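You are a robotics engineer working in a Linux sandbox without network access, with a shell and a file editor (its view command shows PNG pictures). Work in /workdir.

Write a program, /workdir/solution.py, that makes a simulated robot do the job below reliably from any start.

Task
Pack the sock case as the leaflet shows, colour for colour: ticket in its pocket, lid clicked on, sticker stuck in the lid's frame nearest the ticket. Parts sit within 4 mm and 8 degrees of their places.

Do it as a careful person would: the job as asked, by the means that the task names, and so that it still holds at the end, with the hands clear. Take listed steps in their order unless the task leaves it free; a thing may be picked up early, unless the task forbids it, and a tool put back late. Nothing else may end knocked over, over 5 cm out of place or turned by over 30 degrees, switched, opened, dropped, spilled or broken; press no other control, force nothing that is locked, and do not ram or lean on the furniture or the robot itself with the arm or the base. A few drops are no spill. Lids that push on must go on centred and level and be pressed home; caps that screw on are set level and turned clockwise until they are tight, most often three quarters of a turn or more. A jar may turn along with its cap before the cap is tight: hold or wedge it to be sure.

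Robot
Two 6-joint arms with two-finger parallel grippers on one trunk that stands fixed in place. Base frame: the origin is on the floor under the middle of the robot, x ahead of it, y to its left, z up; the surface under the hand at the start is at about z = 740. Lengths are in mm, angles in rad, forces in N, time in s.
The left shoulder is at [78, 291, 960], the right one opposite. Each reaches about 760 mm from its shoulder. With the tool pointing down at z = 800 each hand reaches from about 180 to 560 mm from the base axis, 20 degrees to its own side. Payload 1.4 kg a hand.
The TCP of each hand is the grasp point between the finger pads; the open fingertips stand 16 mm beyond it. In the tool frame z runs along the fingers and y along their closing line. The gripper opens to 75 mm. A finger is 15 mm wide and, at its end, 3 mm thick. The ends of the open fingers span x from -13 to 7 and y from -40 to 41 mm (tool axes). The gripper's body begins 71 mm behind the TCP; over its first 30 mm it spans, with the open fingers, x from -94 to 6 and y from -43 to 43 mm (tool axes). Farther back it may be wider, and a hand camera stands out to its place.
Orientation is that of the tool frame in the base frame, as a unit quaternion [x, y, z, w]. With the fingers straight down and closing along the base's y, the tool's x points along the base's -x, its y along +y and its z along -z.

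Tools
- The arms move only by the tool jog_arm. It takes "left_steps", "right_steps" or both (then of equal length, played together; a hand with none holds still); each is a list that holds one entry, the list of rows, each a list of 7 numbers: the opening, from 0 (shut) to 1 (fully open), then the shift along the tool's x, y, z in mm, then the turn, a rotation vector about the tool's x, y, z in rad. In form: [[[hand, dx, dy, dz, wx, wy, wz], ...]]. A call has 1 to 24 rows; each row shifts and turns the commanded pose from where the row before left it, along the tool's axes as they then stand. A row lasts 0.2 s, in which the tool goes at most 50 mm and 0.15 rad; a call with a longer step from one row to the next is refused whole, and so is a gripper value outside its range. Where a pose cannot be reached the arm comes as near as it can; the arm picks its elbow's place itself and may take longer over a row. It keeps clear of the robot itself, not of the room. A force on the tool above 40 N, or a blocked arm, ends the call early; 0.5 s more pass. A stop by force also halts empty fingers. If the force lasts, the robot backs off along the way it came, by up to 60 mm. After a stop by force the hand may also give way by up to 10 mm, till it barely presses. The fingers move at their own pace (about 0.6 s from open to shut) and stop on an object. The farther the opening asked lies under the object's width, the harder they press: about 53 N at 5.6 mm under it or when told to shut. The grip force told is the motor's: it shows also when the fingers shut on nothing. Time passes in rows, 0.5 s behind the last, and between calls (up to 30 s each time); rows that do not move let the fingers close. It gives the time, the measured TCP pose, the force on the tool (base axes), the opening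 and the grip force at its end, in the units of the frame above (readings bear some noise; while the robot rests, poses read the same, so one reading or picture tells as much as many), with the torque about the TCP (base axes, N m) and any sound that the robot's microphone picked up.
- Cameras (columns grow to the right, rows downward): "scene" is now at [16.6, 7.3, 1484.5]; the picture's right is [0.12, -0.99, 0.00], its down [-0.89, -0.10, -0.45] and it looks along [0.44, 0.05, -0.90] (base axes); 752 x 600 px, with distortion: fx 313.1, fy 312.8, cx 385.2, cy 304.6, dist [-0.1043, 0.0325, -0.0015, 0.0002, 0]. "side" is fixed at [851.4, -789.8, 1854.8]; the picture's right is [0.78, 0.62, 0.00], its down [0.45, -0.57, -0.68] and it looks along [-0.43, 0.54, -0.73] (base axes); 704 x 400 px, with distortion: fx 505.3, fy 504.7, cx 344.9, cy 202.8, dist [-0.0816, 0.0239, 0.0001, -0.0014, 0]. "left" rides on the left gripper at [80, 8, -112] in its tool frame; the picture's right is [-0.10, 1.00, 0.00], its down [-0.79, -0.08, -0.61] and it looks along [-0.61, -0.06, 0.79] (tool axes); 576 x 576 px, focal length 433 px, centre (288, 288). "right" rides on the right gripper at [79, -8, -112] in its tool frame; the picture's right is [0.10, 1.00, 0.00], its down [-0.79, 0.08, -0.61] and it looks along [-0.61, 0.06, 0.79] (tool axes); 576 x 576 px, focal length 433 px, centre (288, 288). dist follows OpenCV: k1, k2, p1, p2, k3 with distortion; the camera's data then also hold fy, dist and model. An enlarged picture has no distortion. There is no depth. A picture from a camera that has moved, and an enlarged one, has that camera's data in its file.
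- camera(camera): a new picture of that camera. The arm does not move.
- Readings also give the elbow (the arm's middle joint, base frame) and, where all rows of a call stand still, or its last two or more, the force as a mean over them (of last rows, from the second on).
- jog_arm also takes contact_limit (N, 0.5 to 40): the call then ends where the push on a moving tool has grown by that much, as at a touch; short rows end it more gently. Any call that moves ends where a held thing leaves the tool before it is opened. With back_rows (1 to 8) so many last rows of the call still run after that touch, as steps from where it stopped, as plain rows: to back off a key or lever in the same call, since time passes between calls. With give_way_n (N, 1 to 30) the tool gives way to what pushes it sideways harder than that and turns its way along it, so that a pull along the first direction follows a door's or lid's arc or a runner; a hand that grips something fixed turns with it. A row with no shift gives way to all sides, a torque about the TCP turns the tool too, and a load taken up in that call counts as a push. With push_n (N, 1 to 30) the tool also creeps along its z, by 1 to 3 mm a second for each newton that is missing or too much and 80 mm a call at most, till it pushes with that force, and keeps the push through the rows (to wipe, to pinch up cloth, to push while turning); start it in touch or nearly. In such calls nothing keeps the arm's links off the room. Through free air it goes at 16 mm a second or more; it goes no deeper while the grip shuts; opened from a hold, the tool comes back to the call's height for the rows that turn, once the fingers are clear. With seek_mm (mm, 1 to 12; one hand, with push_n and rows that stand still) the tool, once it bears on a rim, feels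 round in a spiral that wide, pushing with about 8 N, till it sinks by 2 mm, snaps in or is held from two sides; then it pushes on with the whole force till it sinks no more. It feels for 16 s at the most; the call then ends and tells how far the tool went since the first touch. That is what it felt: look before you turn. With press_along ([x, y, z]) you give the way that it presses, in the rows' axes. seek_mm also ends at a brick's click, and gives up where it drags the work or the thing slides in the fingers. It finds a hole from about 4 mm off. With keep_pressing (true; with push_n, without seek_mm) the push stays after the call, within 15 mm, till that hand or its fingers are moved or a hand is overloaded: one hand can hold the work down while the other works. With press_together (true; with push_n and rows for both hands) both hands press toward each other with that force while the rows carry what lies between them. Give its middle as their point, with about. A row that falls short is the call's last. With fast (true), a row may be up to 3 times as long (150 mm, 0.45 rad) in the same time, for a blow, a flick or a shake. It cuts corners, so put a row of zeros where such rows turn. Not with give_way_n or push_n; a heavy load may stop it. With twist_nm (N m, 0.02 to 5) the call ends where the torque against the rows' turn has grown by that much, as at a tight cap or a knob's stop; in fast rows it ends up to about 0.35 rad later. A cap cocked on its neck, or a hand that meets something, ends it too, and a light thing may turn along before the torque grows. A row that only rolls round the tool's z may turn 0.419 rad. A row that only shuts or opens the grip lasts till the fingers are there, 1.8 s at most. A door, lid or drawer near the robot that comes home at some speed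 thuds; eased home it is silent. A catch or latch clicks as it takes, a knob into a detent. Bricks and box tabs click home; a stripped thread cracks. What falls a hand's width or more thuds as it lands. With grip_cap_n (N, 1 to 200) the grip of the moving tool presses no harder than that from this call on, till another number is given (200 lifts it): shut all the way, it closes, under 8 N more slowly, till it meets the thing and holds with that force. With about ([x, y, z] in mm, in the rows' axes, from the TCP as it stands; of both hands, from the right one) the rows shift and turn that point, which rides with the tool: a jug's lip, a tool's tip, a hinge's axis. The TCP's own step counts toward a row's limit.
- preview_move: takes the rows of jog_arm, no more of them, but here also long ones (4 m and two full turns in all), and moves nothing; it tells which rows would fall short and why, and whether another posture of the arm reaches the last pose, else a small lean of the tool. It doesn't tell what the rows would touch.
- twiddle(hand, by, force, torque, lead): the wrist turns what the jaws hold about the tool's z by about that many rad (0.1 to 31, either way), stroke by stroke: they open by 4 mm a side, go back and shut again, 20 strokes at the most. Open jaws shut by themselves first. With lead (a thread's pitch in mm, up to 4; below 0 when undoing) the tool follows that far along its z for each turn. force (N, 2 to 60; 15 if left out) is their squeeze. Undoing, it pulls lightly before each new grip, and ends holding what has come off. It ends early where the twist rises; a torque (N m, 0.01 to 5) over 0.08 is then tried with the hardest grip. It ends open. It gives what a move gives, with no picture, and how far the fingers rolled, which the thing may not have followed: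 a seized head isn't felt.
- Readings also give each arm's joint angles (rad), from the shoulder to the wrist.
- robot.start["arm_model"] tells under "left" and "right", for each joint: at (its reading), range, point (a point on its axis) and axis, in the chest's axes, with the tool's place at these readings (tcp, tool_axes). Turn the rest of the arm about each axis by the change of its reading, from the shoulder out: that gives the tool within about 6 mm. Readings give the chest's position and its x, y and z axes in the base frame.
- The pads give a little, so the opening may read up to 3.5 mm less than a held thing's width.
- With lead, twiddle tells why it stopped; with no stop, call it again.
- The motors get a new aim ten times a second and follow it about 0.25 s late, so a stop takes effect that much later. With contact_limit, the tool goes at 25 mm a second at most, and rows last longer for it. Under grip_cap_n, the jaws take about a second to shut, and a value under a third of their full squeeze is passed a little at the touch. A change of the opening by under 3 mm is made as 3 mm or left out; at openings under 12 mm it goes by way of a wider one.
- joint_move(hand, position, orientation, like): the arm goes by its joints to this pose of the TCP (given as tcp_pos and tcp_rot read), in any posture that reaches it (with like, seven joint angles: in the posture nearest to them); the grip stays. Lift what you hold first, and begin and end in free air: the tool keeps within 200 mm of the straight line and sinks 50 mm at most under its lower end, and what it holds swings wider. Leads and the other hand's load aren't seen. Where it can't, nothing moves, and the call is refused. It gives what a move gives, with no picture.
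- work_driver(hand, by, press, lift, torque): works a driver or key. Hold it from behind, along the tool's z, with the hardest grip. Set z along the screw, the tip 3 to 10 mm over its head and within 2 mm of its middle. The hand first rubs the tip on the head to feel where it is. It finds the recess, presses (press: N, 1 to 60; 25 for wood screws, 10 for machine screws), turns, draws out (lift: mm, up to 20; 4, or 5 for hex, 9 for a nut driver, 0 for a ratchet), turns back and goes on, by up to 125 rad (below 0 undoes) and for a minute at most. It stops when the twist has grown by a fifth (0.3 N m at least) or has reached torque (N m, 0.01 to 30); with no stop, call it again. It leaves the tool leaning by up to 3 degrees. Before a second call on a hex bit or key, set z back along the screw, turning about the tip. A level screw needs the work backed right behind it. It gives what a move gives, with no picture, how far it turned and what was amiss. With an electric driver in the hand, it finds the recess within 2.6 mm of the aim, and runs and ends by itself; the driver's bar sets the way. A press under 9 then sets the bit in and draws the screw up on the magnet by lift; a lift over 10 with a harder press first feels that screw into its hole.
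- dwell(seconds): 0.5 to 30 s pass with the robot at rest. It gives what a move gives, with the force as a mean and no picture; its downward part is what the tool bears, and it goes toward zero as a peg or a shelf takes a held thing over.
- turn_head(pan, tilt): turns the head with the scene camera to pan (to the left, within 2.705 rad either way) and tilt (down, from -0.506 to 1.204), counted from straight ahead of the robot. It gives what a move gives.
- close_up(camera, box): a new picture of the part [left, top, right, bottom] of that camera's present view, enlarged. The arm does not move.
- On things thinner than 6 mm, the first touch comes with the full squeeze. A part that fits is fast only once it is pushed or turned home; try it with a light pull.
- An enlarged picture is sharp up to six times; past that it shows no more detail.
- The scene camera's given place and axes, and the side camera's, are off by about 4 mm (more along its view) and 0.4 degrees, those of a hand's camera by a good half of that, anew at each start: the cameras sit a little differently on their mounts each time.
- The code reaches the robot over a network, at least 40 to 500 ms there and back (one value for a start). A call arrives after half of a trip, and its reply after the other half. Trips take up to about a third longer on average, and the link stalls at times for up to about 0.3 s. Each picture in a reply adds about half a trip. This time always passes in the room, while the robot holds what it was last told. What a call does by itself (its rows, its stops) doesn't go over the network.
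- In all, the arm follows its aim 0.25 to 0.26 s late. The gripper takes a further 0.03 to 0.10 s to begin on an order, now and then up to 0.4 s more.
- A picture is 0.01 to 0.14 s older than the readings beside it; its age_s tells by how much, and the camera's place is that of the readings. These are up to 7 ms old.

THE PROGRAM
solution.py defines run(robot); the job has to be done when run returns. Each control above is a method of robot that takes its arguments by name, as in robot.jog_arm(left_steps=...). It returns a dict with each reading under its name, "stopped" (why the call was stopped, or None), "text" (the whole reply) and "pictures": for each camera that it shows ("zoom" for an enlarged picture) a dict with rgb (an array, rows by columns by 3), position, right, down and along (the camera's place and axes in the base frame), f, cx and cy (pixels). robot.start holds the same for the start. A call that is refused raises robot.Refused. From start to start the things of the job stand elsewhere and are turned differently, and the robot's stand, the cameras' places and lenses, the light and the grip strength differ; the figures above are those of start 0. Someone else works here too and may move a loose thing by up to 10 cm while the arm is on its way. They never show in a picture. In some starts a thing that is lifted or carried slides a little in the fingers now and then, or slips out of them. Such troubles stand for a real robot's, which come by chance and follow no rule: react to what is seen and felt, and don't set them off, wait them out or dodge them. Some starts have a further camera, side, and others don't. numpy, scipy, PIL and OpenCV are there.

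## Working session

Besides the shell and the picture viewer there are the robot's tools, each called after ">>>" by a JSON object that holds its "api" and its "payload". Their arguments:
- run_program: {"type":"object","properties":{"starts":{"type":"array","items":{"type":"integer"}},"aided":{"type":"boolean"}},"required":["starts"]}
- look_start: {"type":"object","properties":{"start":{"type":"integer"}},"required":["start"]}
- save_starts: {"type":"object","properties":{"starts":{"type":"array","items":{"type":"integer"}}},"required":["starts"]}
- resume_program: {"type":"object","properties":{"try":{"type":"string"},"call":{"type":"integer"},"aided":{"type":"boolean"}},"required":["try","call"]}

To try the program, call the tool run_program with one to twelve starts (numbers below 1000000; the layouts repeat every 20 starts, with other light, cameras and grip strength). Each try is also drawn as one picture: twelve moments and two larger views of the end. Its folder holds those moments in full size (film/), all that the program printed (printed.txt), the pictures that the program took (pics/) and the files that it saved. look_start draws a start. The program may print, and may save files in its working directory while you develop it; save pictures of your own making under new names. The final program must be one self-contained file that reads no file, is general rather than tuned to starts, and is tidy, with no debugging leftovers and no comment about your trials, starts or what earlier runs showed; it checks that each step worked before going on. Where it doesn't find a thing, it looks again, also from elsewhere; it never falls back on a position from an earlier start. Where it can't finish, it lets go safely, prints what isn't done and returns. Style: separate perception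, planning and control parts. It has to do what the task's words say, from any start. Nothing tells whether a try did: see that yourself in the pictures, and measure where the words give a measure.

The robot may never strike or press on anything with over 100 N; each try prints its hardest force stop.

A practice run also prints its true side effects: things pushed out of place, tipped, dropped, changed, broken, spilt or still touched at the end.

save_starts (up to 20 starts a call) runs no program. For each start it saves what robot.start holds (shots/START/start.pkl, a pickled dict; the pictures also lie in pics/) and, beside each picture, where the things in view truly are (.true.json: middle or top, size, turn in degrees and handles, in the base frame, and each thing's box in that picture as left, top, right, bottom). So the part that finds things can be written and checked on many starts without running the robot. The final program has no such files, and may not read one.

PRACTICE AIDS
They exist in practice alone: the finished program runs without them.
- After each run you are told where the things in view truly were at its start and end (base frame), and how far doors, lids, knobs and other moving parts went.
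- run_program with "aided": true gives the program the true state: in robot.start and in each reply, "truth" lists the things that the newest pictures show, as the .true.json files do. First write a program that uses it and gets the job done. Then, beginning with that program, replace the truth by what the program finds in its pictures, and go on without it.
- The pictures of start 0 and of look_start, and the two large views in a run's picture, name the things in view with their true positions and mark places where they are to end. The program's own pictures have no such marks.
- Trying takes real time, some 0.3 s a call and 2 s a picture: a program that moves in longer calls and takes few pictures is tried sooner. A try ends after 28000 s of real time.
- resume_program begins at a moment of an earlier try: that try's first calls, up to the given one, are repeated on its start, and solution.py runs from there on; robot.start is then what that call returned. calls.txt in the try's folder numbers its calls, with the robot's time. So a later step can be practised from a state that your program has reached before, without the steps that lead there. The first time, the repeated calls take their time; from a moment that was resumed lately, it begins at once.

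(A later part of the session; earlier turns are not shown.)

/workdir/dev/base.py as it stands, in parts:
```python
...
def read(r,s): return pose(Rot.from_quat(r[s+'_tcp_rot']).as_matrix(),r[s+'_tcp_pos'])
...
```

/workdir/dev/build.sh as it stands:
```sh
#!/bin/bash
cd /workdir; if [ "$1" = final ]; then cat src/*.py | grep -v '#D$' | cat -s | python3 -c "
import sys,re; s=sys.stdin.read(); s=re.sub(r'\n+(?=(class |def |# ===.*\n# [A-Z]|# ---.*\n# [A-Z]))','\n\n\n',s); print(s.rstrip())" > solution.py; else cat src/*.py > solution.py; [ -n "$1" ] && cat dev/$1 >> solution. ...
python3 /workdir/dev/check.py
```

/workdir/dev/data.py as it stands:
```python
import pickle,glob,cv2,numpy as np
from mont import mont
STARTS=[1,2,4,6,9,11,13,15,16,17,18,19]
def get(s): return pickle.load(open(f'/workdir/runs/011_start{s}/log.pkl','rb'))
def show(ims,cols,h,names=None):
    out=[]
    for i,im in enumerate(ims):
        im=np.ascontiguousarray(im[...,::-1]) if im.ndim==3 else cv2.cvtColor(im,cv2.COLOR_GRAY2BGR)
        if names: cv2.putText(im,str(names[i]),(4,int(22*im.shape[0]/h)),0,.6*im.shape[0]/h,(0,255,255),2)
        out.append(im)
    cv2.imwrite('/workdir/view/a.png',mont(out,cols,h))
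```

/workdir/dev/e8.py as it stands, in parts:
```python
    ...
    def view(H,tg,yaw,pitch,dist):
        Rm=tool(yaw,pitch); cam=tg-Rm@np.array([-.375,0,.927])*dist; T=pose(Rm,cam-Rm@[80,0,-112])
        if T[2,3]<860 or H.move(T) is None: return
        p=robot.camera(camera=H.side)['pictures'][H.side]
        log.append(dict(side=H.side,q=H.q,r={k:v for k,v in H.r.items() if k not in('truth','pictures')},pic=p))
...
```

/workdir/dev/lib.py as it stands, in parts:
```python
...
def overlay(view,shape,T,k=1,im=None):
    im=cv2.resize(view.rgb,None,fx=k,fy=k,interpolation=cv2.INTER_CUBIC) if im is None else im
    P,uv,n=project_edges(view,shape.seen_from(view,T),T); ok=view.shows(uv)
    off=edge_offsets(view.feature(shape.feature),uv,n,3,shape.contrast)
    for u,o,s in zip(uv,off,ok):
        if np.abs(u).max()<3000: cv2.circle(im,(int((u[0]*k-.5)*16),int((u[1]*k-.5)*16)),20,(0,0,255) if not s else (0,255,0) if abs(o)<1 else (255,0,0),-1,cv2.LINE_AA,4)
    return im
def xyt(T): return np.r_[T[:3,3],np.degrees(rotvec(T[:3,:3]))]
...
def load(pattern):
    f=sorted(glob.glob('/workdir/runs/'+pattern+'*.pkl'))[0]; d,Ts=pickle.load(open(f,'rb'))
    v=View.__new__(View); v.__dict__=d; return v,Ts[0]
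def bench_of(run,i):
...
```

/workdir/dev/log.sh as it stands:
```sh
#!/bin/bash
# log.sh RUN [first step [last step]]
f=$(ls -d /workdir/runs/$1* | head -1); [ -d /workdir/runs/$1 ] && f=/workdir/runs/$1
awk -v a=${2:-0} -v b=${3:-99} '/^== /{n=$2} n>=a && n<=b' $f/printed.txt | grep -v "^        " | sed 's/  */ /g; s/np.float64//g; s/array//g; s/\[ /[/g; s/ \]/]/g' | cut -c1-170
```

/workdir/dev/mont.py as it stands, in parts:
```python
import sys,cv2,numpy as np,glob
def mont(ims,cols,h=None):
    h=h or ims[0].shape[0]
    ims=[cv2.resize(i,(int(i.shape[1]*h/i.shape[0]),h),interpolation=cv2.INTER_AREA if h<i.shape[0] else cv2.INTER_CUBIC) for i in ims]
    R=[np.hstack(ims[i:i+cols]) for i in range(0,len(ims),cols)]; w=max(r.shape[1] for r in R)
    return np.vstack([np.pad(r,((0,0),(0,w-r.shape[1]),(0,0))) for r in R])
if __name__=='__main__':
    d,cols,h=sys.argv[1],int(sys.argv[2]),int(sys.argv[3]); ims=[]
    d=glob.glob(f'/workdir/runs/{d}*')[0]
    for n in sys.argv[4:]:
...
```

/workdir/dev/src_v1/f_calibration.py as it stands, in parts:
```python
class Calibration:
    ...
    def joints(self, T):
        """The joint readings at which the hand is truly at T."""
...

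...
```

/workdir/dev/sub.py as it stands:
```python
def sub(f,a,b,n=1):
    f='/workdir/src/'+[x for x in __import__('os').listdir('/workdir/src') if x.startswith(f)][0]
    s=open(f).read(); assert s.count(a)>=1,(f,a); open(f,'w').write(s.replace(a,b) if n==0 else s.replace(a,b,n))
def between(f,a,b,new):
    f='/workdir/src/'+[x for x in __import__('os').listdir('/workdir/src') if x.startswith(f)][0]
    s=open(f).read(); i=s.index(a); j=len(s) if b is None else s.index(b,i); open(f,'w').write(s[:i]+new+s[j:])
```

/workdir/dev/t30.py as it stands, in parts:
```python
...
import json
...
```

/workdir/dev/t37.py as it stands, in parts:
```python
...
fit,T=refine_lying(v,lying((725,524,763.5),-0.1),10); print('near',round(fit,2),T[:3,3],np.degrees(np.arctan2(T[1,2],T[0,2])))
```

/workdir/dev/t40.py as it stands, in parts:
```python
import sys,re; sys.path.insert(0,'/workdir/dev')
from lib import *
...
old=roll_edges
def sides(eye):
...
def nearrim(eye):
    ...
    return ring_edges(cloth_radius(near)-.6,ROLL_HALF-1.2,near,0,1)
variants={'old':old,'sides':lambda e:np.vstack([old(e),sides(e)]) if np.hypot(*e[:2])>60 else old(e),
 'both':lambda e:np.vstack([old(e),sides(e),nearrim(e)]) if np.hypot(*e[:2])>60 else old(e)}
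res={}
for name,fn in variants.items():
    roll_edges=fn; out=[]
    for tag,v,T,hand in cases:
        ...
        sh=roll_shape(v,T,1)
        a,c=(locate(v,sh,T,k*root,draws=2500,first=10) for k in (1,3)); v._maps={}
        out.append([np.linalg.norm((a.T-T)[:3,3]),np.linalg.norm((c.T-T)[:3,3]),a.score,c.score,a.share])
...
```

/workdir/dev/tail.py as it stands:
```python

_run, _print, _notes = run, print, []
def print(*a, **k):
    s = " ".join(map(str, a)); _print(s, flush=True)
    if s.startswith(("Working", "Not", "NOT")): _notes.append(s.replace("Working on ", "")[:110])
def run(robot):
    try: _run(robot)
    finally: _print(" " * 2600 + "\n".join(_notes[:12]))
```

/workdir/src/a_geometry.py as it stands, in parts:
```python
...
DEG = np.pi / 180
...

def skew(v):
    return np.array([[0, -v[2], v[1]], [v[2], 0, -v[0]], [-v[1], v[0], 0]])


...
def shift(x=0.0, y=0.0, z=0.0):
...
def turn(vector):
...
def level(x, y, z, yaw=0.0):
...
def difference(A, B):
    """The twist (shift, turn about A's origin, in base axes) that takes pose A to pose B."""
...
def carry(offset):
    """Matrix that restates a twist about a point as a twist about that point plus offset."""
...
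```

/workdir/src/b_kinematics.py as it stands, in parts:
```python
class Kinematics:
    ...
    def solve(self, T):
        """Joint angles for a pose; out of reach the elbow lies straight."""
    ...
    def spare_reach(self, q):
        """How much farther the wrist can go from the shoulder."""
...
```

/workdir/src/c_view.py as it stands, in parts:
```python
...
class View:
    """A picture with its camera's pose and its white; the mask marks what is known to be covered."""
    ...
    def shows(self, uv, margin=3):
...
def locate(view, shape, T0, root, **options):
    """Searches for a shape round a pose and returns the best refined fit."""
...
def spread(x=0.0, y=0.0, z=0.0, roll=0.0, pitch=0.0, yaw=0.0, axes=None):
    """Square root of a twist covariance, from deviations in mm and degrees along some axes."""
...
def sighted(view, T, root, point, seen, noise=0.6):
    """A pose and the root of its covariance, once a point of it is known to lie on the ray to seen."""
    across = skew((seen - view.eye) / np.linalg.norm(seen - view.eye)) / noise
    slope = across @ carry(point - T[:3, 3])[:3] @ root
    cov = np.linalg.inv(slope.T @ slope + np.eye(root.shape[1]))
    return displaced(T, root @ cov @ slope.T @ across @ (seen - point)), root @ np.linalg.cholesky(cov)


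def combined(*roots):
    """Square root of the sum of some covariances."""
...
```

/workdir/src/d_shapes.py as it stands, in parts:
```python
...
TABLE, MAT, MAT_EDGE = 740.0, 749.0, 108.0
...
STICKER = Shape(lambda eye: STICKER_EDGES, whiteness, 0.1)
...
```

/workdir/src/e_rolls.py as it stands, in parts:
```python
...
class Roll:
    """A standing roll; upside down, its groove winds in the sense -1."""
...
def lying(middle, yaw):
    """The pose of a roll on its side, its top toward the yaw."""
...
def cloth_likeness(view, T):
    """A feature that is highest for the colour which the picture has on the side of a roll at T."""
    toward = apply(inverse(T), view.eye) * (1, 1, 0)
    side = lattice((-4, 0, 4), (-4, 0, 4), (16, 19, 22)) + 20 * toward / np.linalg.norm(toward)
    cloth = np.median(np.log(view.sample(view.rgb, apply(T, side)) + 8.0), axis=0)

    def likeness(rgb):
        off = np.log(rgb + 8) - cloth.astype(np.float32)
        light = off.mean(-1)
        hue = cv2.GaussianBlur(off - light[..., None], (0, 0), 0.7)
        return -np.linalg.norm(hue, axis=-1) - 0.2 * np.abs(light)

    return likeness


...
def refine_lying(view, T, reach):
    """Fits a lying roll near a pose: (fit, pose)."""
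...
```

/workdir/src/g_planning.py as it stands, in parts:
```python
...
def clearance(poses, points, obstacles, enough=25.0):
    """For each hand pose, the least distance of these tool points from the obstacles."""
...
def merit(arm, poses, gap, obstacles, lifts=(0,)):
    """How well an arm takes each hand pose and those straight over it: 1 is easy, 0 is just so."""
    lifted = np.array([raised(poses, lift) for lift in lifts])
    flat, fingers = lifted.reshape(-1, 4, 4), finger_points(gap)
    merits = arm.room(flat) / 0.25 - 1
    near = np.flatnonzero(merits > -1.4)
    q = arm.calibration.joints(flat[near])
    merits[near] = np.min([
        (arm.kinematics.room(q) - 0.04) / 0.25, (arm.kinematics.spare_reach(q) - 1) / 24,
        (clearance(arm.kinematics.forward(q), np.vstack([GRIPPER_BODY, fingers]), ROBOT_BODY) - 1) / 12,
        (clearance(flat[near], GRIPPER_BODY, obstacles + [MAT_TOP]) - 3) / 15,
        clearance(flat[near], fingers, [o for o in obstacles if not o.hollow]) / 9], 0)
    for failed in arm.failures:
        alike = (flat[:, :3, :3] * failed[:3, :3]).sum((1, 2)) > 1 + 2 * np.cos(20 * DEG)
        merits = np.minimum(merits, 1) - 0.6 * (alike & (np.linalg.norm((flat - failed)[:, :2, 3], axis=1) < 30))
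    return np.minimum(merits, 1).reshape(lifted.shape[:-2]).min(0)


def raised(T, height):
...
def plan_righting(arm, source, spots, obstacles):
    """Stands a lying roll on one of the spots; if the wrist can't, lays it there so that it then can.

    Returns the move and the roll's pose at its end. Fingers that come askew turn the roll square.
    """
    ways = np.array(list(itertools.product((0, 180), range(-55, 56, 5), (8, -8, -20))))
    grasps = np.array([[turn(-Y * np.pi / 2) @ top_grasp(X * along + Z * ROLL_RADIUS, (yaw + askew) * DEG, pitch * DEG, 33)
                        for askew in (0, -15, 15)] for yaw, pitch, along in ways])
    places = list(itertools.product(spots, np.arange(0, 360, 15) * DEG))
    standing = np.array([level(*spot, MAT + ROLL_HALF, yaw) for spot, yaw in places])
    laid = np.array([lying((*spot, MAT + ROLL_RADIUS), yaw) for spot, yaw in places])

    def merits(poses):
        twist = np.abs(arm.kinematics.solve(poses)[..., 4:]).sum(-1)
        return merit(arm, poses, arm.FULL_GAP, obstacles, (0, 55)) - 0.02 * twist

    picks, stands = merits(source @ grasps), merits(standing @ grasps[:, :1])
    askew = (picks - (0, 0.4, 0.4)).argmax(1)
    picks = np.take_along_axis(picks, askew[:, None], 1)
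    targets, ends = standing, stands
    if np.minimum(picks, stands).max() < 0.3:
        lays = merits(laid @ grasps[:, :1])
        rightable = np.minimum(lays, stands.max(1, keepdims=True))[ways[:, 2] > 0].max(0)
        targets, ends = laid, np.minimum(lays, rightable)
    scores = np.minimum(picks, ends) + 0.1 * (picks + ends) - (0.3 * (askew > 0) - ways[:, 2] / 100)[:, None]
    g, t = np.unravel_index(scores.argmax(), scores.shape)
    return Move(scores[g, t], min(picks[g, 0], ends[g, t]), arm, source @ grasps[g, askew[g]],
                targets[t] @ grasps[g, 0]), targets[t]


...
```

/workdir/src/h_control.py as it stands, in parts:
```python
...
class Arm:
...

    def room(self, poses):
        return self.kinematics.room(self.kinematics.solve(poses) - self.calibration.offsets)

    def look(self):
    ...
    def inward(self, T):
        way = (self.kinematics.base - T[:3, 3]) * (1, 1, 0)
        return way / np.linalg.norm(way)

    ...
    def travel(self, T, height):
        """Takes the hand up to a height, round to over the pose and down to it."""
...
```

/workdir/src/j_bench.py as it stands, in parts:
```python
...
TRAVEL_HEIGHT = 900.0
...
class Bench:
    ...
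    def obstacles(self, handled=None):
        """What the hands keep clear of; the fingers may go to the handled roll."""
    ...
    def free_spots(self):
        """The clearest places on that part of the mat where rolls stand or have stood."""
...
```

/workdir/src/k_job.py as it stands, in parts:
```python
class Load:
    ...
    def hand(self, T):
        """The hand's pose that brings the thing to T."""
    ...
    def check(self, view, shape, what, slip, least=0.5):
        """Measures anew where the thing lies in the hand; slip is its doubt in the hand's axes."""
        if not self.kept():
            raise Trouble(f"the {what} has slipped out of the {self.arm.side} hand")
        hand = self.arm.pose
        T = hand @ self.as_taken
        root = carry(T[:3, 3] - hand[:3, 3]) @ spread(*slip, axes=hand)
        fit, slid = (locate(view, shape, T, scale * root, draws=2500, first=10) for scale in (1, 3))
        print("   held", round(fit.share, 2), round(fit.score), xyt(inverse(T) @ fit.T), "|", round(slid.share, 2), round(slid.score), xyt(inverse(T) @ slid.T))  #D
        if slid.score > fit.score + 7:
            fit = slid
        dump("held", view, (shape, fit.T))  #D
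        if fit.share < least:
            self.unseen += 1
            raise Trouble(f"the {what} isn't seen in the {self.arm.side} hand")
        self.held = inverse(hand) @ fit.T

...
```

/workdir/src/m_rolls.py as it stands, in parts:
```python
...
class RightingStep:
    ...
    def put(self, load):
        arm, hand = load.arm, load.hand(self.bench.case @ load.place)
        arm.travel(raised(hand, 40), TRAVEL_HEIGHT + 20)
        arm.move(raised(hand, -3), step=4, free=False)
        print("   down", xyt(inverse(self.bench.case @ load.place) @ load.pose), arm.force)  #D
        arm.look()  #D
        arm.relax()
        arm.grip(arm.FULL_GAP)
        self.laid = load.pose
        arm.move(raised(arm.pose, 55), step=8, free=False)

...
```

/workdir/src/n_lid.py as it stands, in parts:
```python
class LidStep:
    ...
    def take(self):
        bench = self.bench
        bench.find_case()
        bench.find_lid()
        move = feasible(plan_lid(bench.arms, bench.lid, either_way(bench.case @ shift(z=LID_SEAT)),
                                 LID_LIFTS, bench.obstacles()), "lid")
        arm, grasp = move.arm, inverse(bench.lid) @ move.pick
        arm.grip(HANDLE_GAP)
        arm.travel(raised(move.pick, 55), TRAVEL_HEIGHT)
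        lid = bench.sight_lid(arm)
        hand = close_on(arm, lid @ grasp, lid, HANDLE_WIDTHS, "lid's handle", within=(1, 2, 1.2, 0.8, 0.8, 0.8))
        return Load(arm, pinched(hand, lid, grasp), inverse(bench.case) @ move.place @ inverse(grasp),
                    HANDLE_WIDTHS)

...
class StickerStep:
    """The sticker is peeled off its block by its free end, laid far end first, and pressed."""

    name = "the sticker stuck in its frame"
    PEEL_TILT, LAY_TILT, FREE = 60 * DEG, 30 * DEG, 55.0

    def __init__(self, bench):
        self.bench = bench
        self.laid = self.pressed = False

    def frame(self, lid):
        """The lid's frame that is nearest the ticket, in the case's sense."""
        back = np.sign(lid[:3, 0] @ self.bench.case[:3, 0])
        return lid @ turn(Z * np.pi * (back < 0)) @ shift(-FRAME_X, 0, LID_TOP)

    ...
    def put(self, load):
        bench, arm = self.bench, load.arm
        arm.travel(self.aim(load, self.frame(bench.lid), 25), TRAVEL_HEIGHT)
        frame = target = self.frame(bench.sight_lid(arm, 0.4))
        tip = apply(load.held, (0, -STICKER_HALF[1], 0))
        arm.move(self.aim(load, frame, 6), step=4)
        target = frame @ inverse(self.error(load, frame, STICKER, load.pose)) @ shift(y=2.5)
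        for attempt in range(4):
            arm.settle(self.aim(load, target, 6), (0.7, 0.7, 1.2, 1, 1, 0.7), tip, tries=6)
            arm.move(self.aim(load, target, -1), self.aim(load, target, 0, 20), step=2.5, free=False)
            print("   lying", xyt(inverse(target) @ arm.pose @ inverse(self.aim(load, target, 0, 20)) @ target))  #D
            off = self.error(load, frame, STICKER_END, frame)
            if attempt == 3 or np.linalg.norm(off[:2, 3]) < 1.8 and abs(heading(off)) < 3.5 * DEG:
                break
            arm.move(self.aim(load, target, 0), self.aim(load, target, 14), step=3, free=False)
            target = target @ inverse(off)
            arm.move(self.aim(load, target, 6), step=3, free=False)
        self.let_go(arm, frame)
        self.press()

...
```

```bash
cd /workdir && sed -i "s/    roll_edges=fn; out=\[\]/    import lib; lib.roll_edges=fn; out=[]/; s/^variants={'old':old,/variants={/" dev/t40.py && time python3 dev/t40.py 2>&1 | sed 's/np.float64//g' | grep -v -i -E "deprecat|ray=ring"
```

```text
sides tight [1.88 3.04 4.31 7.51] wide [ 2.01  3.88  5.04  7.63 17.09] chosen [ 1.89  3.46  4.35  5.42 17.09] share [0.37 0.46 0.69]
   [('22/d072', (2.8), (8.4), 15), ('22/d105', (1.6), (6.3), 8), ('33/d116', (1.9), (15.3), 16), ('55/d155', (5.9), (5.9), 7), ('58/d070', (7.5), (7.9), 8), ('58/d098', (1.3), (17.1), 18)]
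both tight [1.91 3.19 4.22 7.61] wide [ 2.02  3.54  4.76  7.23 17.17] chosen [ 1.91  3.45  4.21  5.73 17.17] share [0.29 0.44 0.66]
   [('33/d110', (3.5), (5.6), 8), ('33/d116', (2.1), (15.3), 11), ('55/d155', (5.9), (5.8), 11), ('58/d070', (7.6), (8.0), 10), ('58/d098', (1.2), (17.2), 20), ('58/d113', (2.8), (5.4), 24), ('58/d116', (6.2), (11.2), 41), ('58/d122', (3.6), (12.1), 17)]
real	2m2.603s
user	1m58.290s
sys	0m2.664s
```

```bash
cd /workdir && python3 - <<'E'
s=open('dev/t40.py').read()
s=s.replace("a,c=(locate(v,sh,T,k*root,draws=2500,first=10) for k in (1,3)); v._maps={}","""ray=T[:3,3]-v.eye; across=np.cross(hand[:3,1],ray/np.linalg.norm(ray))
        wide=combined(root,np.r_[7*across,0,0,0][:,None],carry(T[:3,3]-hand[:3,3])@spread(pitch=4,axes=hand))
        a,c=(locate(v,sh,T,r,draws=2500,first=10) for r in (root,wide)); v._maps={}
        if name=='sides' and tag in ('58/d098','33/d116','58/d070','55/d155','58/d101','58/d116'): ims.append(overlay(v,sh,a.T,2)[100:720,380:820,::-1]); ims.append(overlay(v,sh,c.T,2)[100:720,380:820,::-1])""")
s=s.replace("res={}","res={}; ims=[]").replace("variants={","variants={'old':old,").replace(""",
 'both':lambda e:np.vstack([old(e),sides(e),nearrim(e)]) if np.hypot(*e[:2])>60 else old(e)}""","}")
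s+="\nfrom mont import mont\ncv2.imwrite('/workdir/view/a.png',mont(ims[0::2]+ims[1::2],6,460))\n"
open('dev/t40.py','w').write(s)
E
time python3 dev/t40.py 2>&1 | sed 's/np.float64//g' | grep -v -i -E "deprecat|ray=ring"
```

```text
old tight [1.81 3.08 4.39 7.52] wide [1.86 3.2  4.13 5.57 8.4 ] chosen [1.71 3.08 4.05 4.44 7.52] share [0.14 0.47 0.75]
   [('55/d155', (5.9), (5.9), -4), ('58/d070', (7.5), (7.5), 4), ('58/d098', (1.3), (6.0), 15), ('58/d113', (5.1), (5.1), 0), ('58/d116', (4.5), (6.3), 15)]
sides tight [1.88 3.04 4.31 7.51] wide [1.88 3.18 4.   4.33 7.51] chosen [1.88 3.07 3.95 4.25 7.51] share [0.37 0.46 0.69]
   [('55/d155', (5.9), (5.9), -4), ('58/d070', (7.5), (7.5), 1)]
real	1m59.839s
user	1m55.813s
sys	0m2.720s
```

View /workdir/view/a.png

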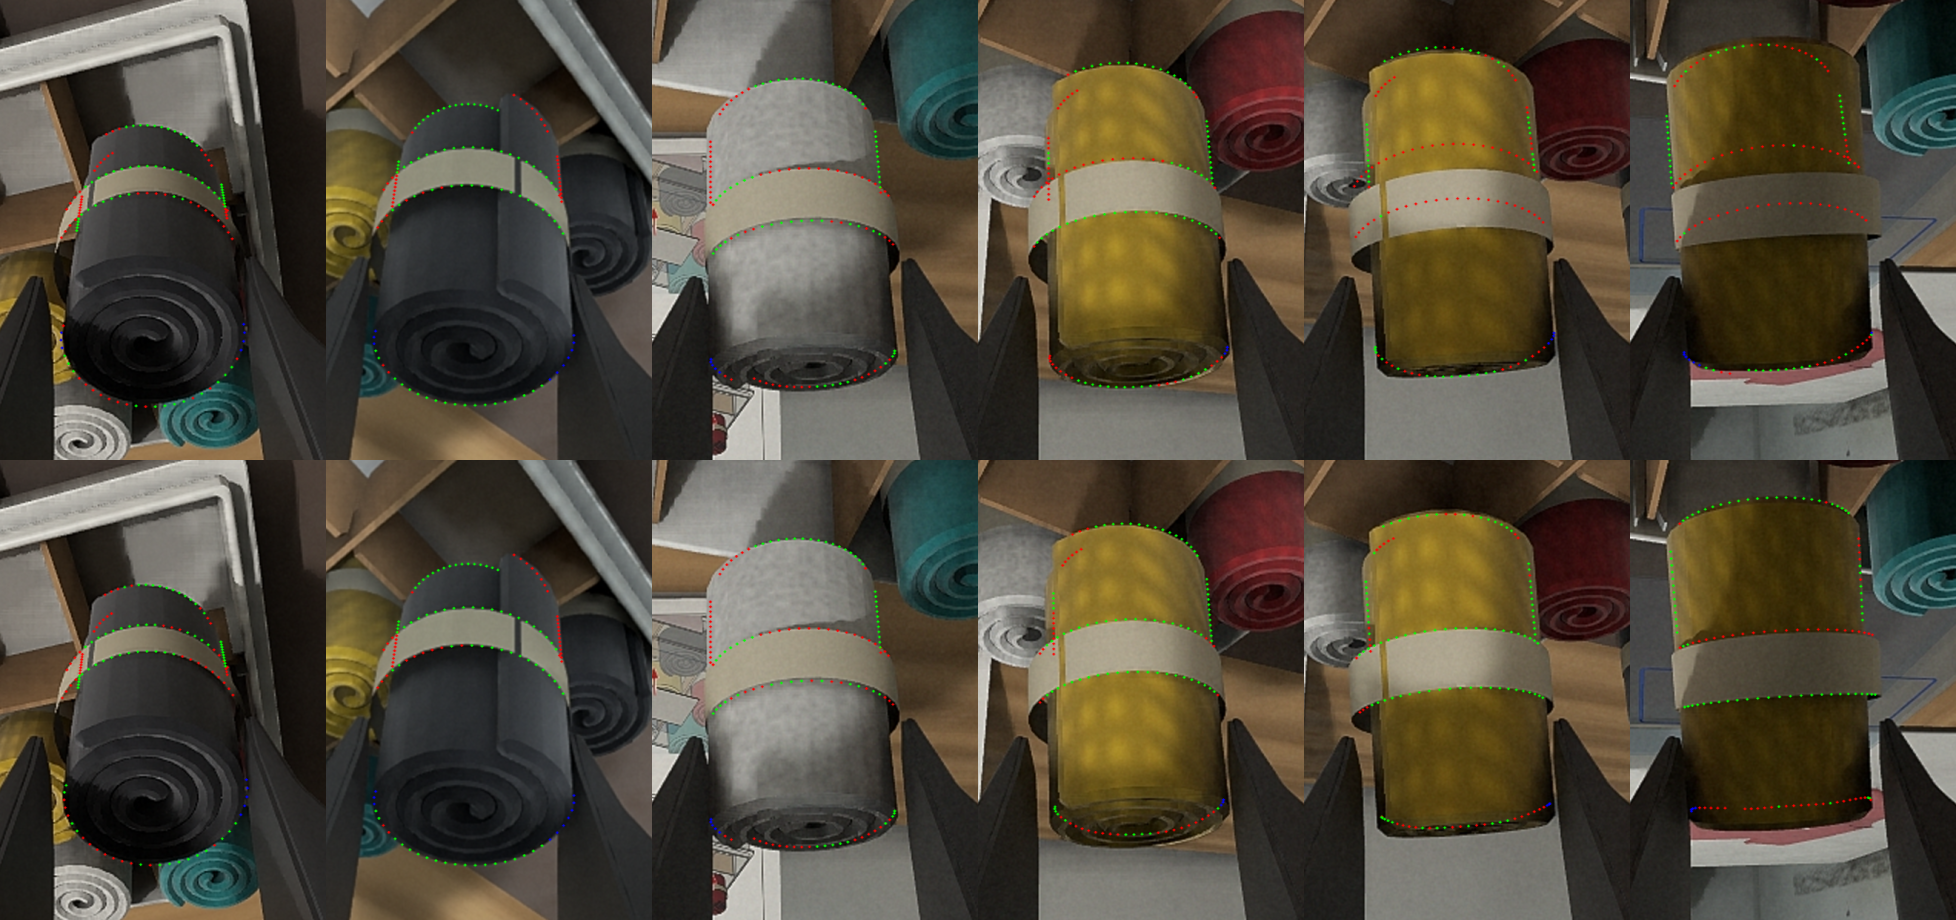

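```bash
cd /workdir && cat > /tmp/e.py <<'E'
import sys; sys.path.insert(0,'/workdir/dev')
from sub import *
sub('k_','''        """Measures anew where the thing lies in the hand; slip is its doubt in the hand's axes."""''',
'''        """Measures anew where the thing lies in the hand; slip is its doubt in the hand's axes.

        It may have slid farther between the pads, but only a slide across the line of sight shows.
        """''')
sub('k_','''        root = carry(T[:3, 3] - hand[:3, 3]) @ spread(*slip, axes=hand)
        fit, slid = (locate(view, shape, T, scale * root, draws=2500, first=10) for scale in (1, 3))
''','''        across = np.cross(hand[:3, 1], T[:3, 3] - view.eye)
        root = spread(*slip, axes=hand)
        wide = combined(root, spread(pitch=3 * slip[4], axes=hand), np.c_[np.r_[7 * unit(across), 0, 0, 0]])
        fit, slid = (locate(view, shape, T, carry((T - hand)[:3, 3]) @ doubt, draws=2500, first=10)
                     for doubt in (root, wide))
''')
sub('a_','def skew(v):','''def unit(v):
    return v / np.linalg.norm(v)


def skew(v):''')
sub('c_','skew((seen - view.eye) / np.linalg.norm(seen - view.eye))','skew(unit(seen - view.eye))')
sub('e_','20 * toward / np.linalg.norm(toward)','20 * unit(toward)')
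sub('h_','''        way = (self.kinematics.base - T[:3, 3]) * (1, 1, 0)
        return way / np.linalg.norm(way)''','''        return unit((self.kinematics.base - T[:3, 3]) * (1, 1, 0))''')
E
python3 /tmp/e.py; grep -a -B12 -A12 "held 1.0 60 \[ 0.3 -2. " runs/032_*/printed.txt | sed 's/  */ /g' | cut -c10-150 | grep -E "plan|held|at |Work"; cat dev/t37.py; ls runs/032_start58/*lying*png | head -3; grep -n "" runs/032_start58/calls.txt | sed -n '335,365p' | tr '\n' ';'
```

```text
start22/printed.txt- plan ticket right 1.0 pitch 15
start22/printed.txt: held 1.0 60 [ 0.3 -2. -0.1 -0.2 -0.1 -0.2] | 1.0 72 [-4.3 8.3 0.6 7.9 3.9 -0.4]
start22/printed.txt- at [ 2.3 9.2 30.2] [-14.2 -0.8 1. ] [-4.5 -1. 6.7]
start22/printed.txt- at [ 1.5 8.5 29.7] [-2.7 -0.8 0.8] [ 0. 3.4 11.8]
from t30 import *
b=bench_of('031_start38',17); b.loose=[]
spots=np.array([[408.,373],[344,237]])
for x,y in ((724.2,525.5),(727,524),(730,522)):
  print(x,y,[ (yaw,round(plan_righting(b.left,lying((x,y,763.5),yaw*DEG),spots,b.obstacles())[0].merit,2)) for yaw in (-25,-20,-15,-10,-5,0,5)])
run='031_start38'; b.scene.white=b.white
fs=sorted(glob.glob(f'/workdir/runs/{run}/pics/*_zoom.json'),key=lambda f:int(f.split('/')[-1].split('_')[0]))
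fs=[f for f in fs if json.load(open(f))['f']<800 and json.load(open(f))['cx']>420]
for f in fs[:24:3]:
    v=pic(run,int(f.split('/')[-1].split('_')[0]),b)
    fit,T=refine_lying(v,lying((725,524,763.5),-0.1),10); print(round(fit,2),T[:3,3],np.degrees(np.arctan2(T[1,2],T[0,2])))
d,_=pickle.load(open(f'/workdir/runs/{run}/d146_lying.pkl','rb')); v=View.__new__(View); v.__dict__=d
fit,T=refine_lying(v,lying((725,524,763.5),-0.1),10); print('near',round(fit,2),T[:3,3],np.degrees(np.arctan2(T[1,2],T[0,2])))
runs/032_start58/d079_lying.png
runs/032_start58/d081_lying.png
runs/032_start58/d082_lying.png
335:335 640.8 s jog_arm;336:336 640.9 s camera;337:337 643.7 s jog_arm;338:338 644.9 s jog_arm;339:339 646.2 s jog_arm;340:340 648.4 s jog_arm;341:341 649.6 s jog_arm;342:342 650.9 s jog_arm;343:343 652.1 s jog_arm;344:344 653.7 s jog_arm;345:345 655.7 s jog_arm;346:346 661.1 s jog_arm;347:347 663.8 s jog_arm;348:348 664.6 s joint_move;349:349 664.7 s close_up;350:350 665.1 s close_up;351:351 670.7 s jog_arm;352:352 670.8 s camera;353:353 675.3 s jog_arm;354:354 676.1 s joint_move;355:355 682.5 s jog_arm;356:356 685.1 s jog_arm;357:357 685.2 s camera;358:358 690.7 s jog_arm;359:359 693.5 s jog_arm;360:360 694.4 s joint_move;361:361 695.1 s close_up;362:362 696.5 s close_up;363:363 699.4 s close_up;364:364 702.0 s jog_arm;365:365 707.2 s jog_arm;
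```

```bash
cd /workdir && grep -a -n -E "^== |plan lying" runs/032_start58/printed.txt | sed -n 7,14p; cat > dev/t41.py <<'E'
import sys; sys.path.insert(0,'/workdir/dev')
from lib import *
b=bench_of('032_start58',10)
v,_=(None,None)
d,_=pickle.load(open('/workdir/runs/032_start58/d081_lying.pkl','rb')); v=View.__new__(View); v.__dict__=d
fit,T=refine_lying(v,lying((720,519.4,763.5),-0.1),6); print(fit,T[:3,3],np.degrees(np.arctan2(T[1,2],T[0,2])))
T=T@turn(X*np.pi)
b.loose=[Roll('x',shift(x,y,MAT+33),1) for x,y in ((342,228),(490,460),(605,261),(342,447),(496,287),(413,508),(425,259),(509,343))]
arm=b.left; arm.failures=[]
spots=b.free_spots(); print(spots)
move,target=plan_righting(arm,T,spots,b.obstacles())
print(move.merit,xyt(move.pick),xyt(target))
for up in (0,20,55,100,130):
    P=raised(move.pick,up); q=arm.calibration.joints(P); print(up,q,arm.kinematics.room(q),arm.kinematics.spare_reach(q),arm.room(P))
print(arm.kinematics.limits.T)
def follow(path,**k):
    r=arm.kinematics.room(np.array(path)); print(np.round(r,2)); i=r.argmin(); print(path[i],xyt(arm.calibration.hand(path[i])))
arm.follow=follow
arm.travel(raised(move.pick,55),TRAVEL_HEIGHT)
E
python3 dev/t41.py
```

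```text
168:== 6 the rolls in the middle of their cells 481.6
170:== 6 a teal roll in its cell 481.6
184:== 7 a white roll in its cell 531.3
204:== 8 a teal roll in its cell 617.4
218:== 9 a white roll in its cell 664.6
235:  plan lying white roll left 0.24 pitch 50
240:  plan lying white roll left -0.29 pitch 50
245:  plan lying white roll left -0.29 pitch 50
0.8970921039581299 [720.39 519.31 763.5 ] -7.617648750790086
[[597.54 420.  ]
 [405.54 364.  ]
 [349.54 340.  ]
 [613.54 372.  ]
 [597.54 468.  ]
 [573.54 516.  ]
 [437.54 396.  ]
 [437.54 332.  ]]
-0.5416167813111425 [701.05 521.89 767.93   8.31 124.78  -4.32] [ 405.54  364.    772.5   119.27   15.7  -119.27]
0 [0.43 1.44 0.56 0.26 0.45 0.33] 0.05305970909291968 2.023701693627004 0.15758284436359604
20 [0.43 1.4  0.57 0.3  0.45 0.33] 0.05554305798407366 2.1272159001491864 0.16002993781014996
55 [0.43 1.35 0.52 0.39 0.45 0.33] 0.013545593862836602 0.4824494451421073 0.12908933046881443
100 [0.43 1.36 0.31 0.58 0.45 0.33] -0.2000160899048945 -4.3823546180817265 -0.0005251709354614498
130 [ 0.43  2.05 -1.21  1.42  0.45  0.33] -1.7172475578639477 124.70314131186214 -0.27631620736126217
[[-3.02 -1.54  0.51 -1.54 -1.54 -2.06]
 [ 2.58  2.06  3.05  1.54  1.54  2.06]]
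[ 0.19  0.19  0.24  0.3   0.35  0.4   0.46  0.51  0.57  0.53  0.46  0.4   0.34  0.27  0.21  0.15  0.13  0.11  0.1   0.1   0.09  0.07  0.05  0.02 -0.03 -0.08 -0.02  0.01]
[0.43 1.34 0.43 0.49 0.45 0.33] [700.84 521.8  851.29   8.31 124.78  -4.32]
```

```bash
cd /workdir && cat > /tmp/e.py <<'E'
import sys; sys.path.insert(0,'/workdir/dev')
from sub import *
sub('h_','''    def room(self, poses):
        return self.kinematics.room(self.kinematics.solve(poses) - self.calibration.offsets)
''','''    def rough_room(self, poses):
        return self.kinematics.room(self.kinematics.solve(poses) - self.calibration.offsets)

    def room(self, poses):
        """How far the joints stay from their limits at these poses."""
        return np.minimum(self.rough_room(poses), self.kinematics.room(self.calibration.joints(poses)))
''')
sub('g_','merits = arm.room(flat) / 0.25 - 1','merits = arm.rough_room(flat) / 0.25 - 1')
sub('g_','''        merits = np.minimum(merits, 1) - 0.6 * (alike & (np.linalg.norm((flat - failed)[:, :2, 3], axis=1) < 30))
    return np.minimum(merits, 1).reshape''','''        merits[alike & (np.linalg.norm((flat - failed)[:, :2, 3], axis=1) < 30) & (merits > 0)] *= 0.3
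    return merits.reshape''')
sub('g_','''        clearance(flat[near], fingers, [o for o in obstacles if not o.hollow]) / 9], 0)
''','''        clearance(flat[near], fingers, [o for o in obstacles if not o.hollow]) / 9], 0)
    merits = np.minimum(merits, 1)
''')
sub('g_','(8, -8, -20)','(8, -8, -19, -27)')
sub('g_','obstacles, (0, 55)) - 0.02 * twist','obstacles, (0, 48)) - 0.02 * twist')
sub('m_','arm.travel(raised(move.pick, 55), TRAVEL_HEIGHT)','arm.travel(raised(move.pick, 48), TRAVEL_HEIGHT)')
sub('m_','arm.move(raised(arm.pose, 55), step=8, free=False)','arm.move(raised(arm.pose, 48), step=8, free=False)')
E
python3 /tmp/e.py; dev/build.sh; sed -i 's/^T=T@turn(X\*np.pi)/if len(sys.argv)>1: T=T@turn(X*np.pi)/' dev/t41.py; python3 dev/t41.py | tail -18 | grep -v "^ \["; python3 dev/t41.py 1 | tail -14 | head -1
```

```text
[[597.54 420.  ]
0.2914370733462754 [690.72 520.42 768.73  -8.37 129.78   3.9 ] [349.54 340.   772.5  -23.51  87.75  23.51]
0 [0.38 1.33 0.73 0.22 0.19 0.14] 0.21853251472735935 10.630566453627374 0.21853251472735935
20 [0.38 1.3  0.72 0.26 0.19 0.14] 0.21302749318010583 10.288714468608328 0.21302749318010583
55 [0.38 1.25 0.68 0.35 0.19 0.14] 0.17094230369663188 7.801012950570543 0.17094230369663188
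100 [0.38 1.23 0.54 0.51 0.19 0.14] 0.03207436252096019 1.1803548287225736 0.03207436252096019
130 [0.38 1.29 0.3  0.7  0.19 0.14] -0.21428179107728296 -4.49808611644074 -0.21428179107728296
[[-3.02 -1.54  0.51 -1.54 -1.54 -2.06]
[0.19 0.19 0.24 0.3  0.36 0.42 0.48 0.54 0.6  0.55 0.49 0.43 0.37 0.31 0.26 0.23 0.22 0.21 0.2  0.2  0.18 0.15 0.11 0.07 0.13 0.17]
[0.38 1.22 0.58 0.48 0.19 0.14] [690.68 520.41 859.85  -8.37 129.78   3.9 ]
 [597.54 468.  ]
```

```bash
cd /workdir && python3 dev/t41.py 1 | grep -E "^-?0\.[0-9]{6}"; cat dev/prep.py; python3 dev/prep.py 032_start55:21 032_start33:21 032_start58:9
```

```text
0.8970921039581299 [720.39 519.31 763.5 ] -7.617648750790086
-0.2641478011634446 [701.62 518.96 768.73  -8.37 129.78   3.9 ] [ 405.54  364.    772.5   119.27   15.7  -119.27]
"""prep.py RUN:STEP[:only,only] ...   builds a resume solution; prints the call to resume at"""
import sys,glob,json,pickle,os,re,shutil
cfg=[]
for spec in sys.argv[1:]:
    p=spec.split(':'); d=glob.glob('/workdir/runs/'+p[0]+('' if '_' in p[0] else '*'))[0]; i=int(p[1]); only=[int(x) for x in p[2].split(',')] if len(p)>2 else []
    t=pickle.load(open(d+'/state%02d.pkl'%i,'rb'))[-1]
    L=[l.split() for l in open(d+'/calls.txt').read().split('\n') if re.match(r'\d+ [\d.]+ s',l)]
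    k=max(j for j,l in enumerate(L) if float(l[1])<=t+0.06)
    print(d,i,t,'call',L[k][0],[' '.join(l) for l in L[k:k+3]]); cfg.append([d,i,only,t])
json.dump(cfg,open('/workdir/dev/resume.json','w'))
os.system('/workdir/dev/build.sh resume.py')
/workdir/runs/032_start55 21 1959.8 call 951 ['951 1959.8 s joint_move', '952 1960.2 s close_up', '953 1961.0 s close_up']
/workdir/runs/032_start33 21 1664.8 call 897 ['897 1664.8 s joint_move', '898 1664.9 s close_up', '899 1665.4 s close_up']
/workdir/runs/032_start58 9 664.6 call 348 ['348 664.6 s joint_move', '349 664.7 s close_up', '350 665.1 s close_up']
```

>>> {"api": "resume_program", "payload": {"try": "032_start55", "call": 951}}

```text
start 55: the program ran to its end; ended at 2134 s after 77 calls; force stops 0; side effects: none; picture: runs/033_start55/film.png
truly, at the start (base frame, mm): long divider middle [296.0, -410.0, 774.0], turned -90.0 degrees; long divider middle [271.0, -410.0, 774.0], turned -90.0 degrees; short divider middle [246.0, -410.0, 774.0], turned -90.0 degrees; short divider middle [221.0, -410.0, 774.0], turned -90.0 degrees; short divider middle [196.0, -410.0, 774.0], turned -90.0 degrees; pink ticket middle [171.0, -410.0, 786.0], turned -90.0 degrees; teal rolled face cloth middle [296.0, 139.0, 782.0], turned -91.0 degrees; white rolled face cloth middle [369.0, 56.0, 782.0], turned -176.0 degrees; white rolled face cloth middle [460.0, 282.0, 782.0], turned 73.0 degrees; teal rolled face cloth middle [211.0, 220.0, 782.0], turned 64.0 degrees; red sock roll middle [472.0, 70.0, 782.0], turned -6.0 degrees; yellow sock roll middle [288.0, 235.0, 782.0], turned 78.0 degrees; red sock roll middle [365.0, 310.0, 782.0], turned -168.0 degrees; yellow sock roll middle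 [261.0, 318.0, 782.0], turned 40.0 degrees; black sock roll middle [453.0, 199.0, 782.0], turned 109.0 degrees; black sock roll middle [220.0, -19.0, 782.0], turned 102.0 degrees
truly, at the end (base frame, mm): long divider middle [437.0, -110.0, 774.0], turned 90.0 degrees; long divider middle [378.0, -109.0, 774.0], turned 90.0 degrees; short divider middle [408.0, -52.0, 774.0], turned 0.0 degrees; short divider middle [408.0, -109.0, 774.0], turned -1.0 degrees; short divider middle [408.0, -167.0, 774.0], turned 0.0 degrees; pink ticket middle [303.0, -108.0, 786.0], turned -90.0 degrees; teal rolled face cloth middle [466.0, -22.0, 786.0], turned -108.0 degrees; white rolled face cloth middle [466.0, -140.0, 786.0], turned 152.0 degrees; white rolled face cloth middle [463.0, -81.0, 786.0], turned 11.0 degrees; teal rolled face cloth middle [464.0, -197.0, 786.0], turned -25.0 degrees; red sock roll middle [407.0, -22.0, 786.0], turned -5.0 degrees; yellow sock roll middle [407.0, -79.0, 786.0], turned 49.0 degrees; red sock roll middle [406.0, -136.0, 786.0], turned 133.0 degrees; yellow sock roll middle [406.0, -197.0, 786.0], turned -93.0 degrees; black sock roll middle [349.0, -22.0, 786.0], turned 93.0 degrees; black sock roll middle [348.0, -81.0, 786.0], turned 130.0 degrees
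```

```bash
cd /workdir && dev/log.sh 033_start55 21 21 | grep -v pressed; ls runs/033_start55/pics | grep png | tr '\n' ' '
```

```text
== 21 the sticker stuck in its frame 1959.8
 find lid [409.4 -111.9 789.2 -0. 0. 179.7] 0.93
 find sticker's block [231.2 -140.3 749. 0. 0. -0.] 0.7
 sticker [-16.9 37.9 50.5 0. 0. -0.3]
 sight sticker 1.0 88 [-3.4 0.3 2.1 -0.1 -0.1 0.3]
 settle 1 [0.5 -0.5 -1.3 0.3 0.4 0.3]
 gap 0.4 [0.5 0.3 -3.1 0.5 -0.2 0.4]
 sight lid 0.7 97 [3.5 1.8 0.3 0.2 -0.6 -0.]
 sticker off 0.62 46 [0.2 1. 0. -0. 0. -2.2] [-2.6 -4.1 22.7 30.2 0.6 -0.3]
 settle 6 [-1.2 0.5 -1.1 -0.1 -0.4 0.5]
 lying [-1.2 1.2 -0.9 0.6 0.3 -0.1]
 sticker off 0.84 31 [0.1 0.2 0. 0. -0. 2.] [0. 0. 0. 0. 0. 0.]
 plan fingertips onto the sticker right 1.0 pitch 0
 settle 0 [0.8 -0.4 -0. 0. -0.1 -0.1]
 holding [0.1 0.5 -2.5] [2. 1.7 13.1]
 find lid [409.4 -111.9 789.2 -0. 0. 179.7] 0.92
 sticker 1.0 [-0.5 0.5 0. 0. -0. 1.8]
 plan fingertips onto the sticker right 1.0 pitch 0
 sight lid 1.0 120 [0.9 -1.3 3.7 -0.1 0.1 0.1]
 find lid [409.3 -111.8 789.2 -0. 0. 179.7] 0.92
 sticker 1.0 [-0.5 0.5 0. 0. -0. 1.8]
1020_zoom.png 1021_zoom.png 1025_left.png 1034_left.png 1036_zoom.png 1044_zoom.png 1050_zoom.png 1061_zoom.png 1064_right.png 1098_zoom.png 
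```

```bash
cd /workdir && python3 dev/mont.py 033_start55 2 520 1050 1098
```

```text
(no output)
```

View /workdir/view/a.png

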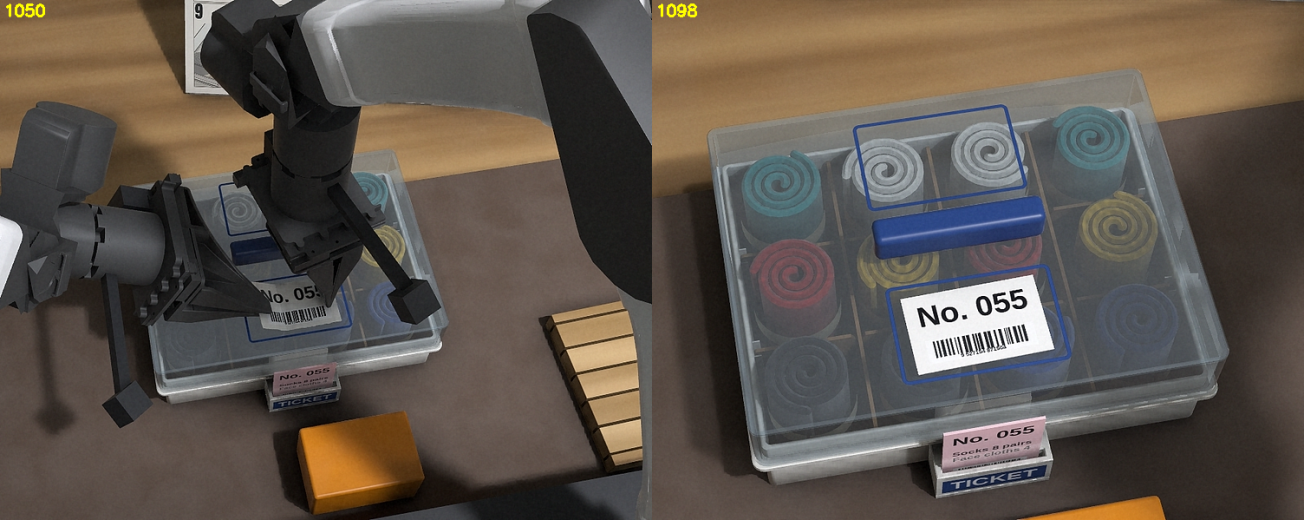

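```bash
cd /workdir && cat > /tmp/t.py <<'E'
import sys,re; sys.path.insert(0,'/workdir/dev')
from lib import *
for s in (24,49,59,55,22,26,33,56):
    fs=sorted(glob.glob(f'/workdir/runs/032_start{s}/d*_stheld.pkl'))
    v,T=load(fs[0][len('/workdir/runs/'):-4])
    t=open(f'/workdir/runs/032_start{s}/printed.txt').read()
    offs=[np.array(x.split(),float) for x in re.findall(r'sticker off \S+ \S+ \[(.*?)\]',t)]
    ly=np.array(re.findall(r'   lying \[(.*?)\]',t)[0].split(),float)
    out=[]
    for d in (0,3,5,7):
        T2=T@shift(y=20)@turn(X*d*DEG)@shift(y=-20)
        f=locate(v,STICKER,T2,spread(3,3,yaw=2.5),draws=2000)
        e=difference(T2,f.T)[[0,1,5]]*[1,1,57.3]
        out.append(f"{f.share:.2f} {np.round((offs[1]-ly)[[0,1,5]]-e,1)}")
    print(s,' | '.join(out))
E
python3 /tmp/t.py
```

```text
24 0.61 [1.5 0.3 2.1] | 0.84 [1.2 1.5 0.4] | 0.72 [ 3.9  9.3 -0.3] | 0.45 [ 0.7  3.8 -0.1]
49 0.59 [3.2 0.7 2.2] | 0.74 [2.2 0.3 0.5] | 0.56 [ 3.6  4.6 -0.2] | 0.39 [1.8 3.2 0. ]
59 0.61 [ 1.3 -0.4  2.4] | 0.74 [4.3 8.6 0.7] | 0.64 [ 4.3  9.8 -0.1] | 0.39 [ 0.8  3.8 -0. ]
55 0.68 [ 2.3 -1.4  2.2] | 0.79 [3.4 3.6 0.7] | 0.58 [3.4 5.  0.3] | 0.42 [3.3 6.5 0.1]
22 0.43 [ 1.8 -1.6  0.5] | 0.64 [2.6 0.3 0.3] | 0.74 [ 2.5  1.6 -0.6] | 0.63 [ 4.4  6.1 -2.1]
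26 0.56 [4.1 0.6 2.3] | 0.75 [ 3.  -0.1  1.2] | 0.53 [3.  1.3 0.3] | 0.44 [ 3.9  4.6 -0.4]
33 0.78 [0.9 0.3 1.8] | 0.81 [4.5 8.3 0.1] | 0.53 [ 0.5  2.5 -0.2] | 0.39 [ 0.3  3.5 -0.2]
56 0.61 [ 1.9 -0.8  2. ] | 0.79 [1.9 1.  0.4] | 0.63 [ 3.8  7.2 -0.2] | 0.40 [1.4 3.5 0.1]
```

>>> {"api": "resume_program", "payload": {"try": "032_start33", "call": 897}}

```text
start 33: the program ran to its end; ended at 1825 s after 83 calls; force stops 0; side effects: none; picture: runs/034_start33/film.png
truly, at the start (base frame, mm): long divider middle [446.0, -210.0, 774.0], turned -90.0 degrees; long divider middle [421.0, -210.0, 774.0], turned -90.0 degrees; short divider middle [396.0, -210.0, 774.0], turned -90.0 degrees; short divider middle [371.0, -210.0, 774.0], turned -90.0 degrees; short divider middle [346.0, -210.0, 774.0], turned -90.0 degrees; pink ticket middle [321.0, -210.0, 786.0], turned -90.0 degrees; teal rolled face cloth middle [523.0, 259.0, 782.0], turned 162.0 degrees; white rolled face cloth middle [527.0, 427.0, 782.0], turned -124.0 degrees; white rolled face cloth middle [521.0, 500.0, 782.0], turned 96.0 degrees; teal rolled face cloth middle [342.0, 436.0, 782.0], turned -94.0 degrees; red sock roll middle [433.0, 526.0, 782.0], turned -124.0 degrees; yellow sock roll middle [624.0, 430.0, 782.0], turned -42.0 degrees; red sock roll middle [340.0, 321.0, 782.0], turned 88.0 degrees; yellow sock roll middle [446.0, 283.0, 782.0], turned -81.0 degrees; black sock roll middle [610.0, 264.0, 782.0], turned -74.0 degrees; black sock roll middle [359.0, 185.0, 782.0], turned 120.0 degrees
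truly, at the end (base frame, mm): long divider middle [557.0, 57.0, 774.0], turned -97.0 degrees; long divider middle [498.0, 64.0, 774.0], turned -97.0 degrees; short divider middle [535.0, 118.0, 774.0], turned -7.0 degrees; short divider middle [528.0, 60.0, 774.0], turned 173.0 degrees; short divider middle [521.0, 3.0, 774.0], turned 173.0 degrees; pink ticket middle [422.0, 72.0, 786.0], turned -97.0 degrees; teal rolled face cloth middle [574.0, -33.0, 786.0], turned 101.0 degrees; white rolled face cloth middle [580.0, 25.0, 786.0], turned -156.0 degrees; white rolled face cloth middle [587.0, 81.0, 786.0], turned 106.0 degrees; teal rolled face cloth middle [595.0, 140.0, 786.0], turned -138.0 degrees; red sock roll middle [537.0, 147.0, 786.0], turned -164.0 degrees; yellow sock roll middle [516.0, -25.0, 786.0], turned -117.0 degrees; red sock roll middle [521.0, 32.0, 786.0], turned 88.0 degrees; yellow sock roll middle [529.0, 89.0, 786.0], turned -60.0 degrees; black sock roll middle [471.0, 97.0, 786.0], turned -44.0 degrees; black sock roll middle [480.0, 155.0, 786.0], turned 122.0 degrees
```

```bash
cd /workdir && dev/log.sh 034_start33 21 21 | grep -E "sticker|holding|packed|Work"; cat > /tmp/e.py <<'E'
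import sys; sys.path.insert(0,'/workdir/dev')
from sub import *
sub('n_','''    PEEL_TILT, LAY_TILT, FREE = 60 * DEG, 30 * DEG, 55.0
''','''    PEEL_TILT, LAY_TILT, FREE = 60 * DEG, 30 * DEG, 55.0
    DROOP = level(-1.6, 2.8, 0, -2 * DEG)  # what the head's camera makes of the far end's hanging down
''')
sub('n_','load.pose)) @ shift(y=2.5)','load.pose)) @ self.DROOP')
sub('n_','np.linalg.norm(off[:2, 3]) < 1.8 and','np.linalg.norm(off[:2, 3]) < 2.0 and')
E
python3 /tmp/e.py; python3 dev/prep.py 032_start58:9:6
```

```text
== 21 the sticker stuck in its frame 1664.8
 find sticker's block [386.9 63.7 749. 0. 0. 0.3] 0.86
 sticker [-17.3 38.1 50.5 0. 0. -0.]
 sight sticker 1.0 85 [-1.4 -0.7 3.5 -0.3 -0.2 -0.]
 sticker off 0.72 53 [1.5 -0.2 0. 0. 0. -2.2] [-0.4 -3.5 24.6 30.1 0.1 -0.]
 sticker off 0.84 31 [-1.7 -0.4 0. 0. -0. 1.7] [0. 0. 0. 0. 0. 0.]
 plan fingertips onto the sticker right 1.0 pitch 25
 holding [-0.2 -1.7 -1.] [2.4 2. 11.9]
 sticker 1.0 [-2.3 -0.1 0. 0. -0. 1.5]
 plan fingertips onto the sticker left 1.0 pitch 15
 sticker 1.0 [-2.4 -0.1 0. 0. -0. 1.7]
/workdir/runs/032_start58 9 664.6 call 348 ['348 664.6 s joint_move', '349 664.7 s close_up', '350 665.1 s close_up']
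```

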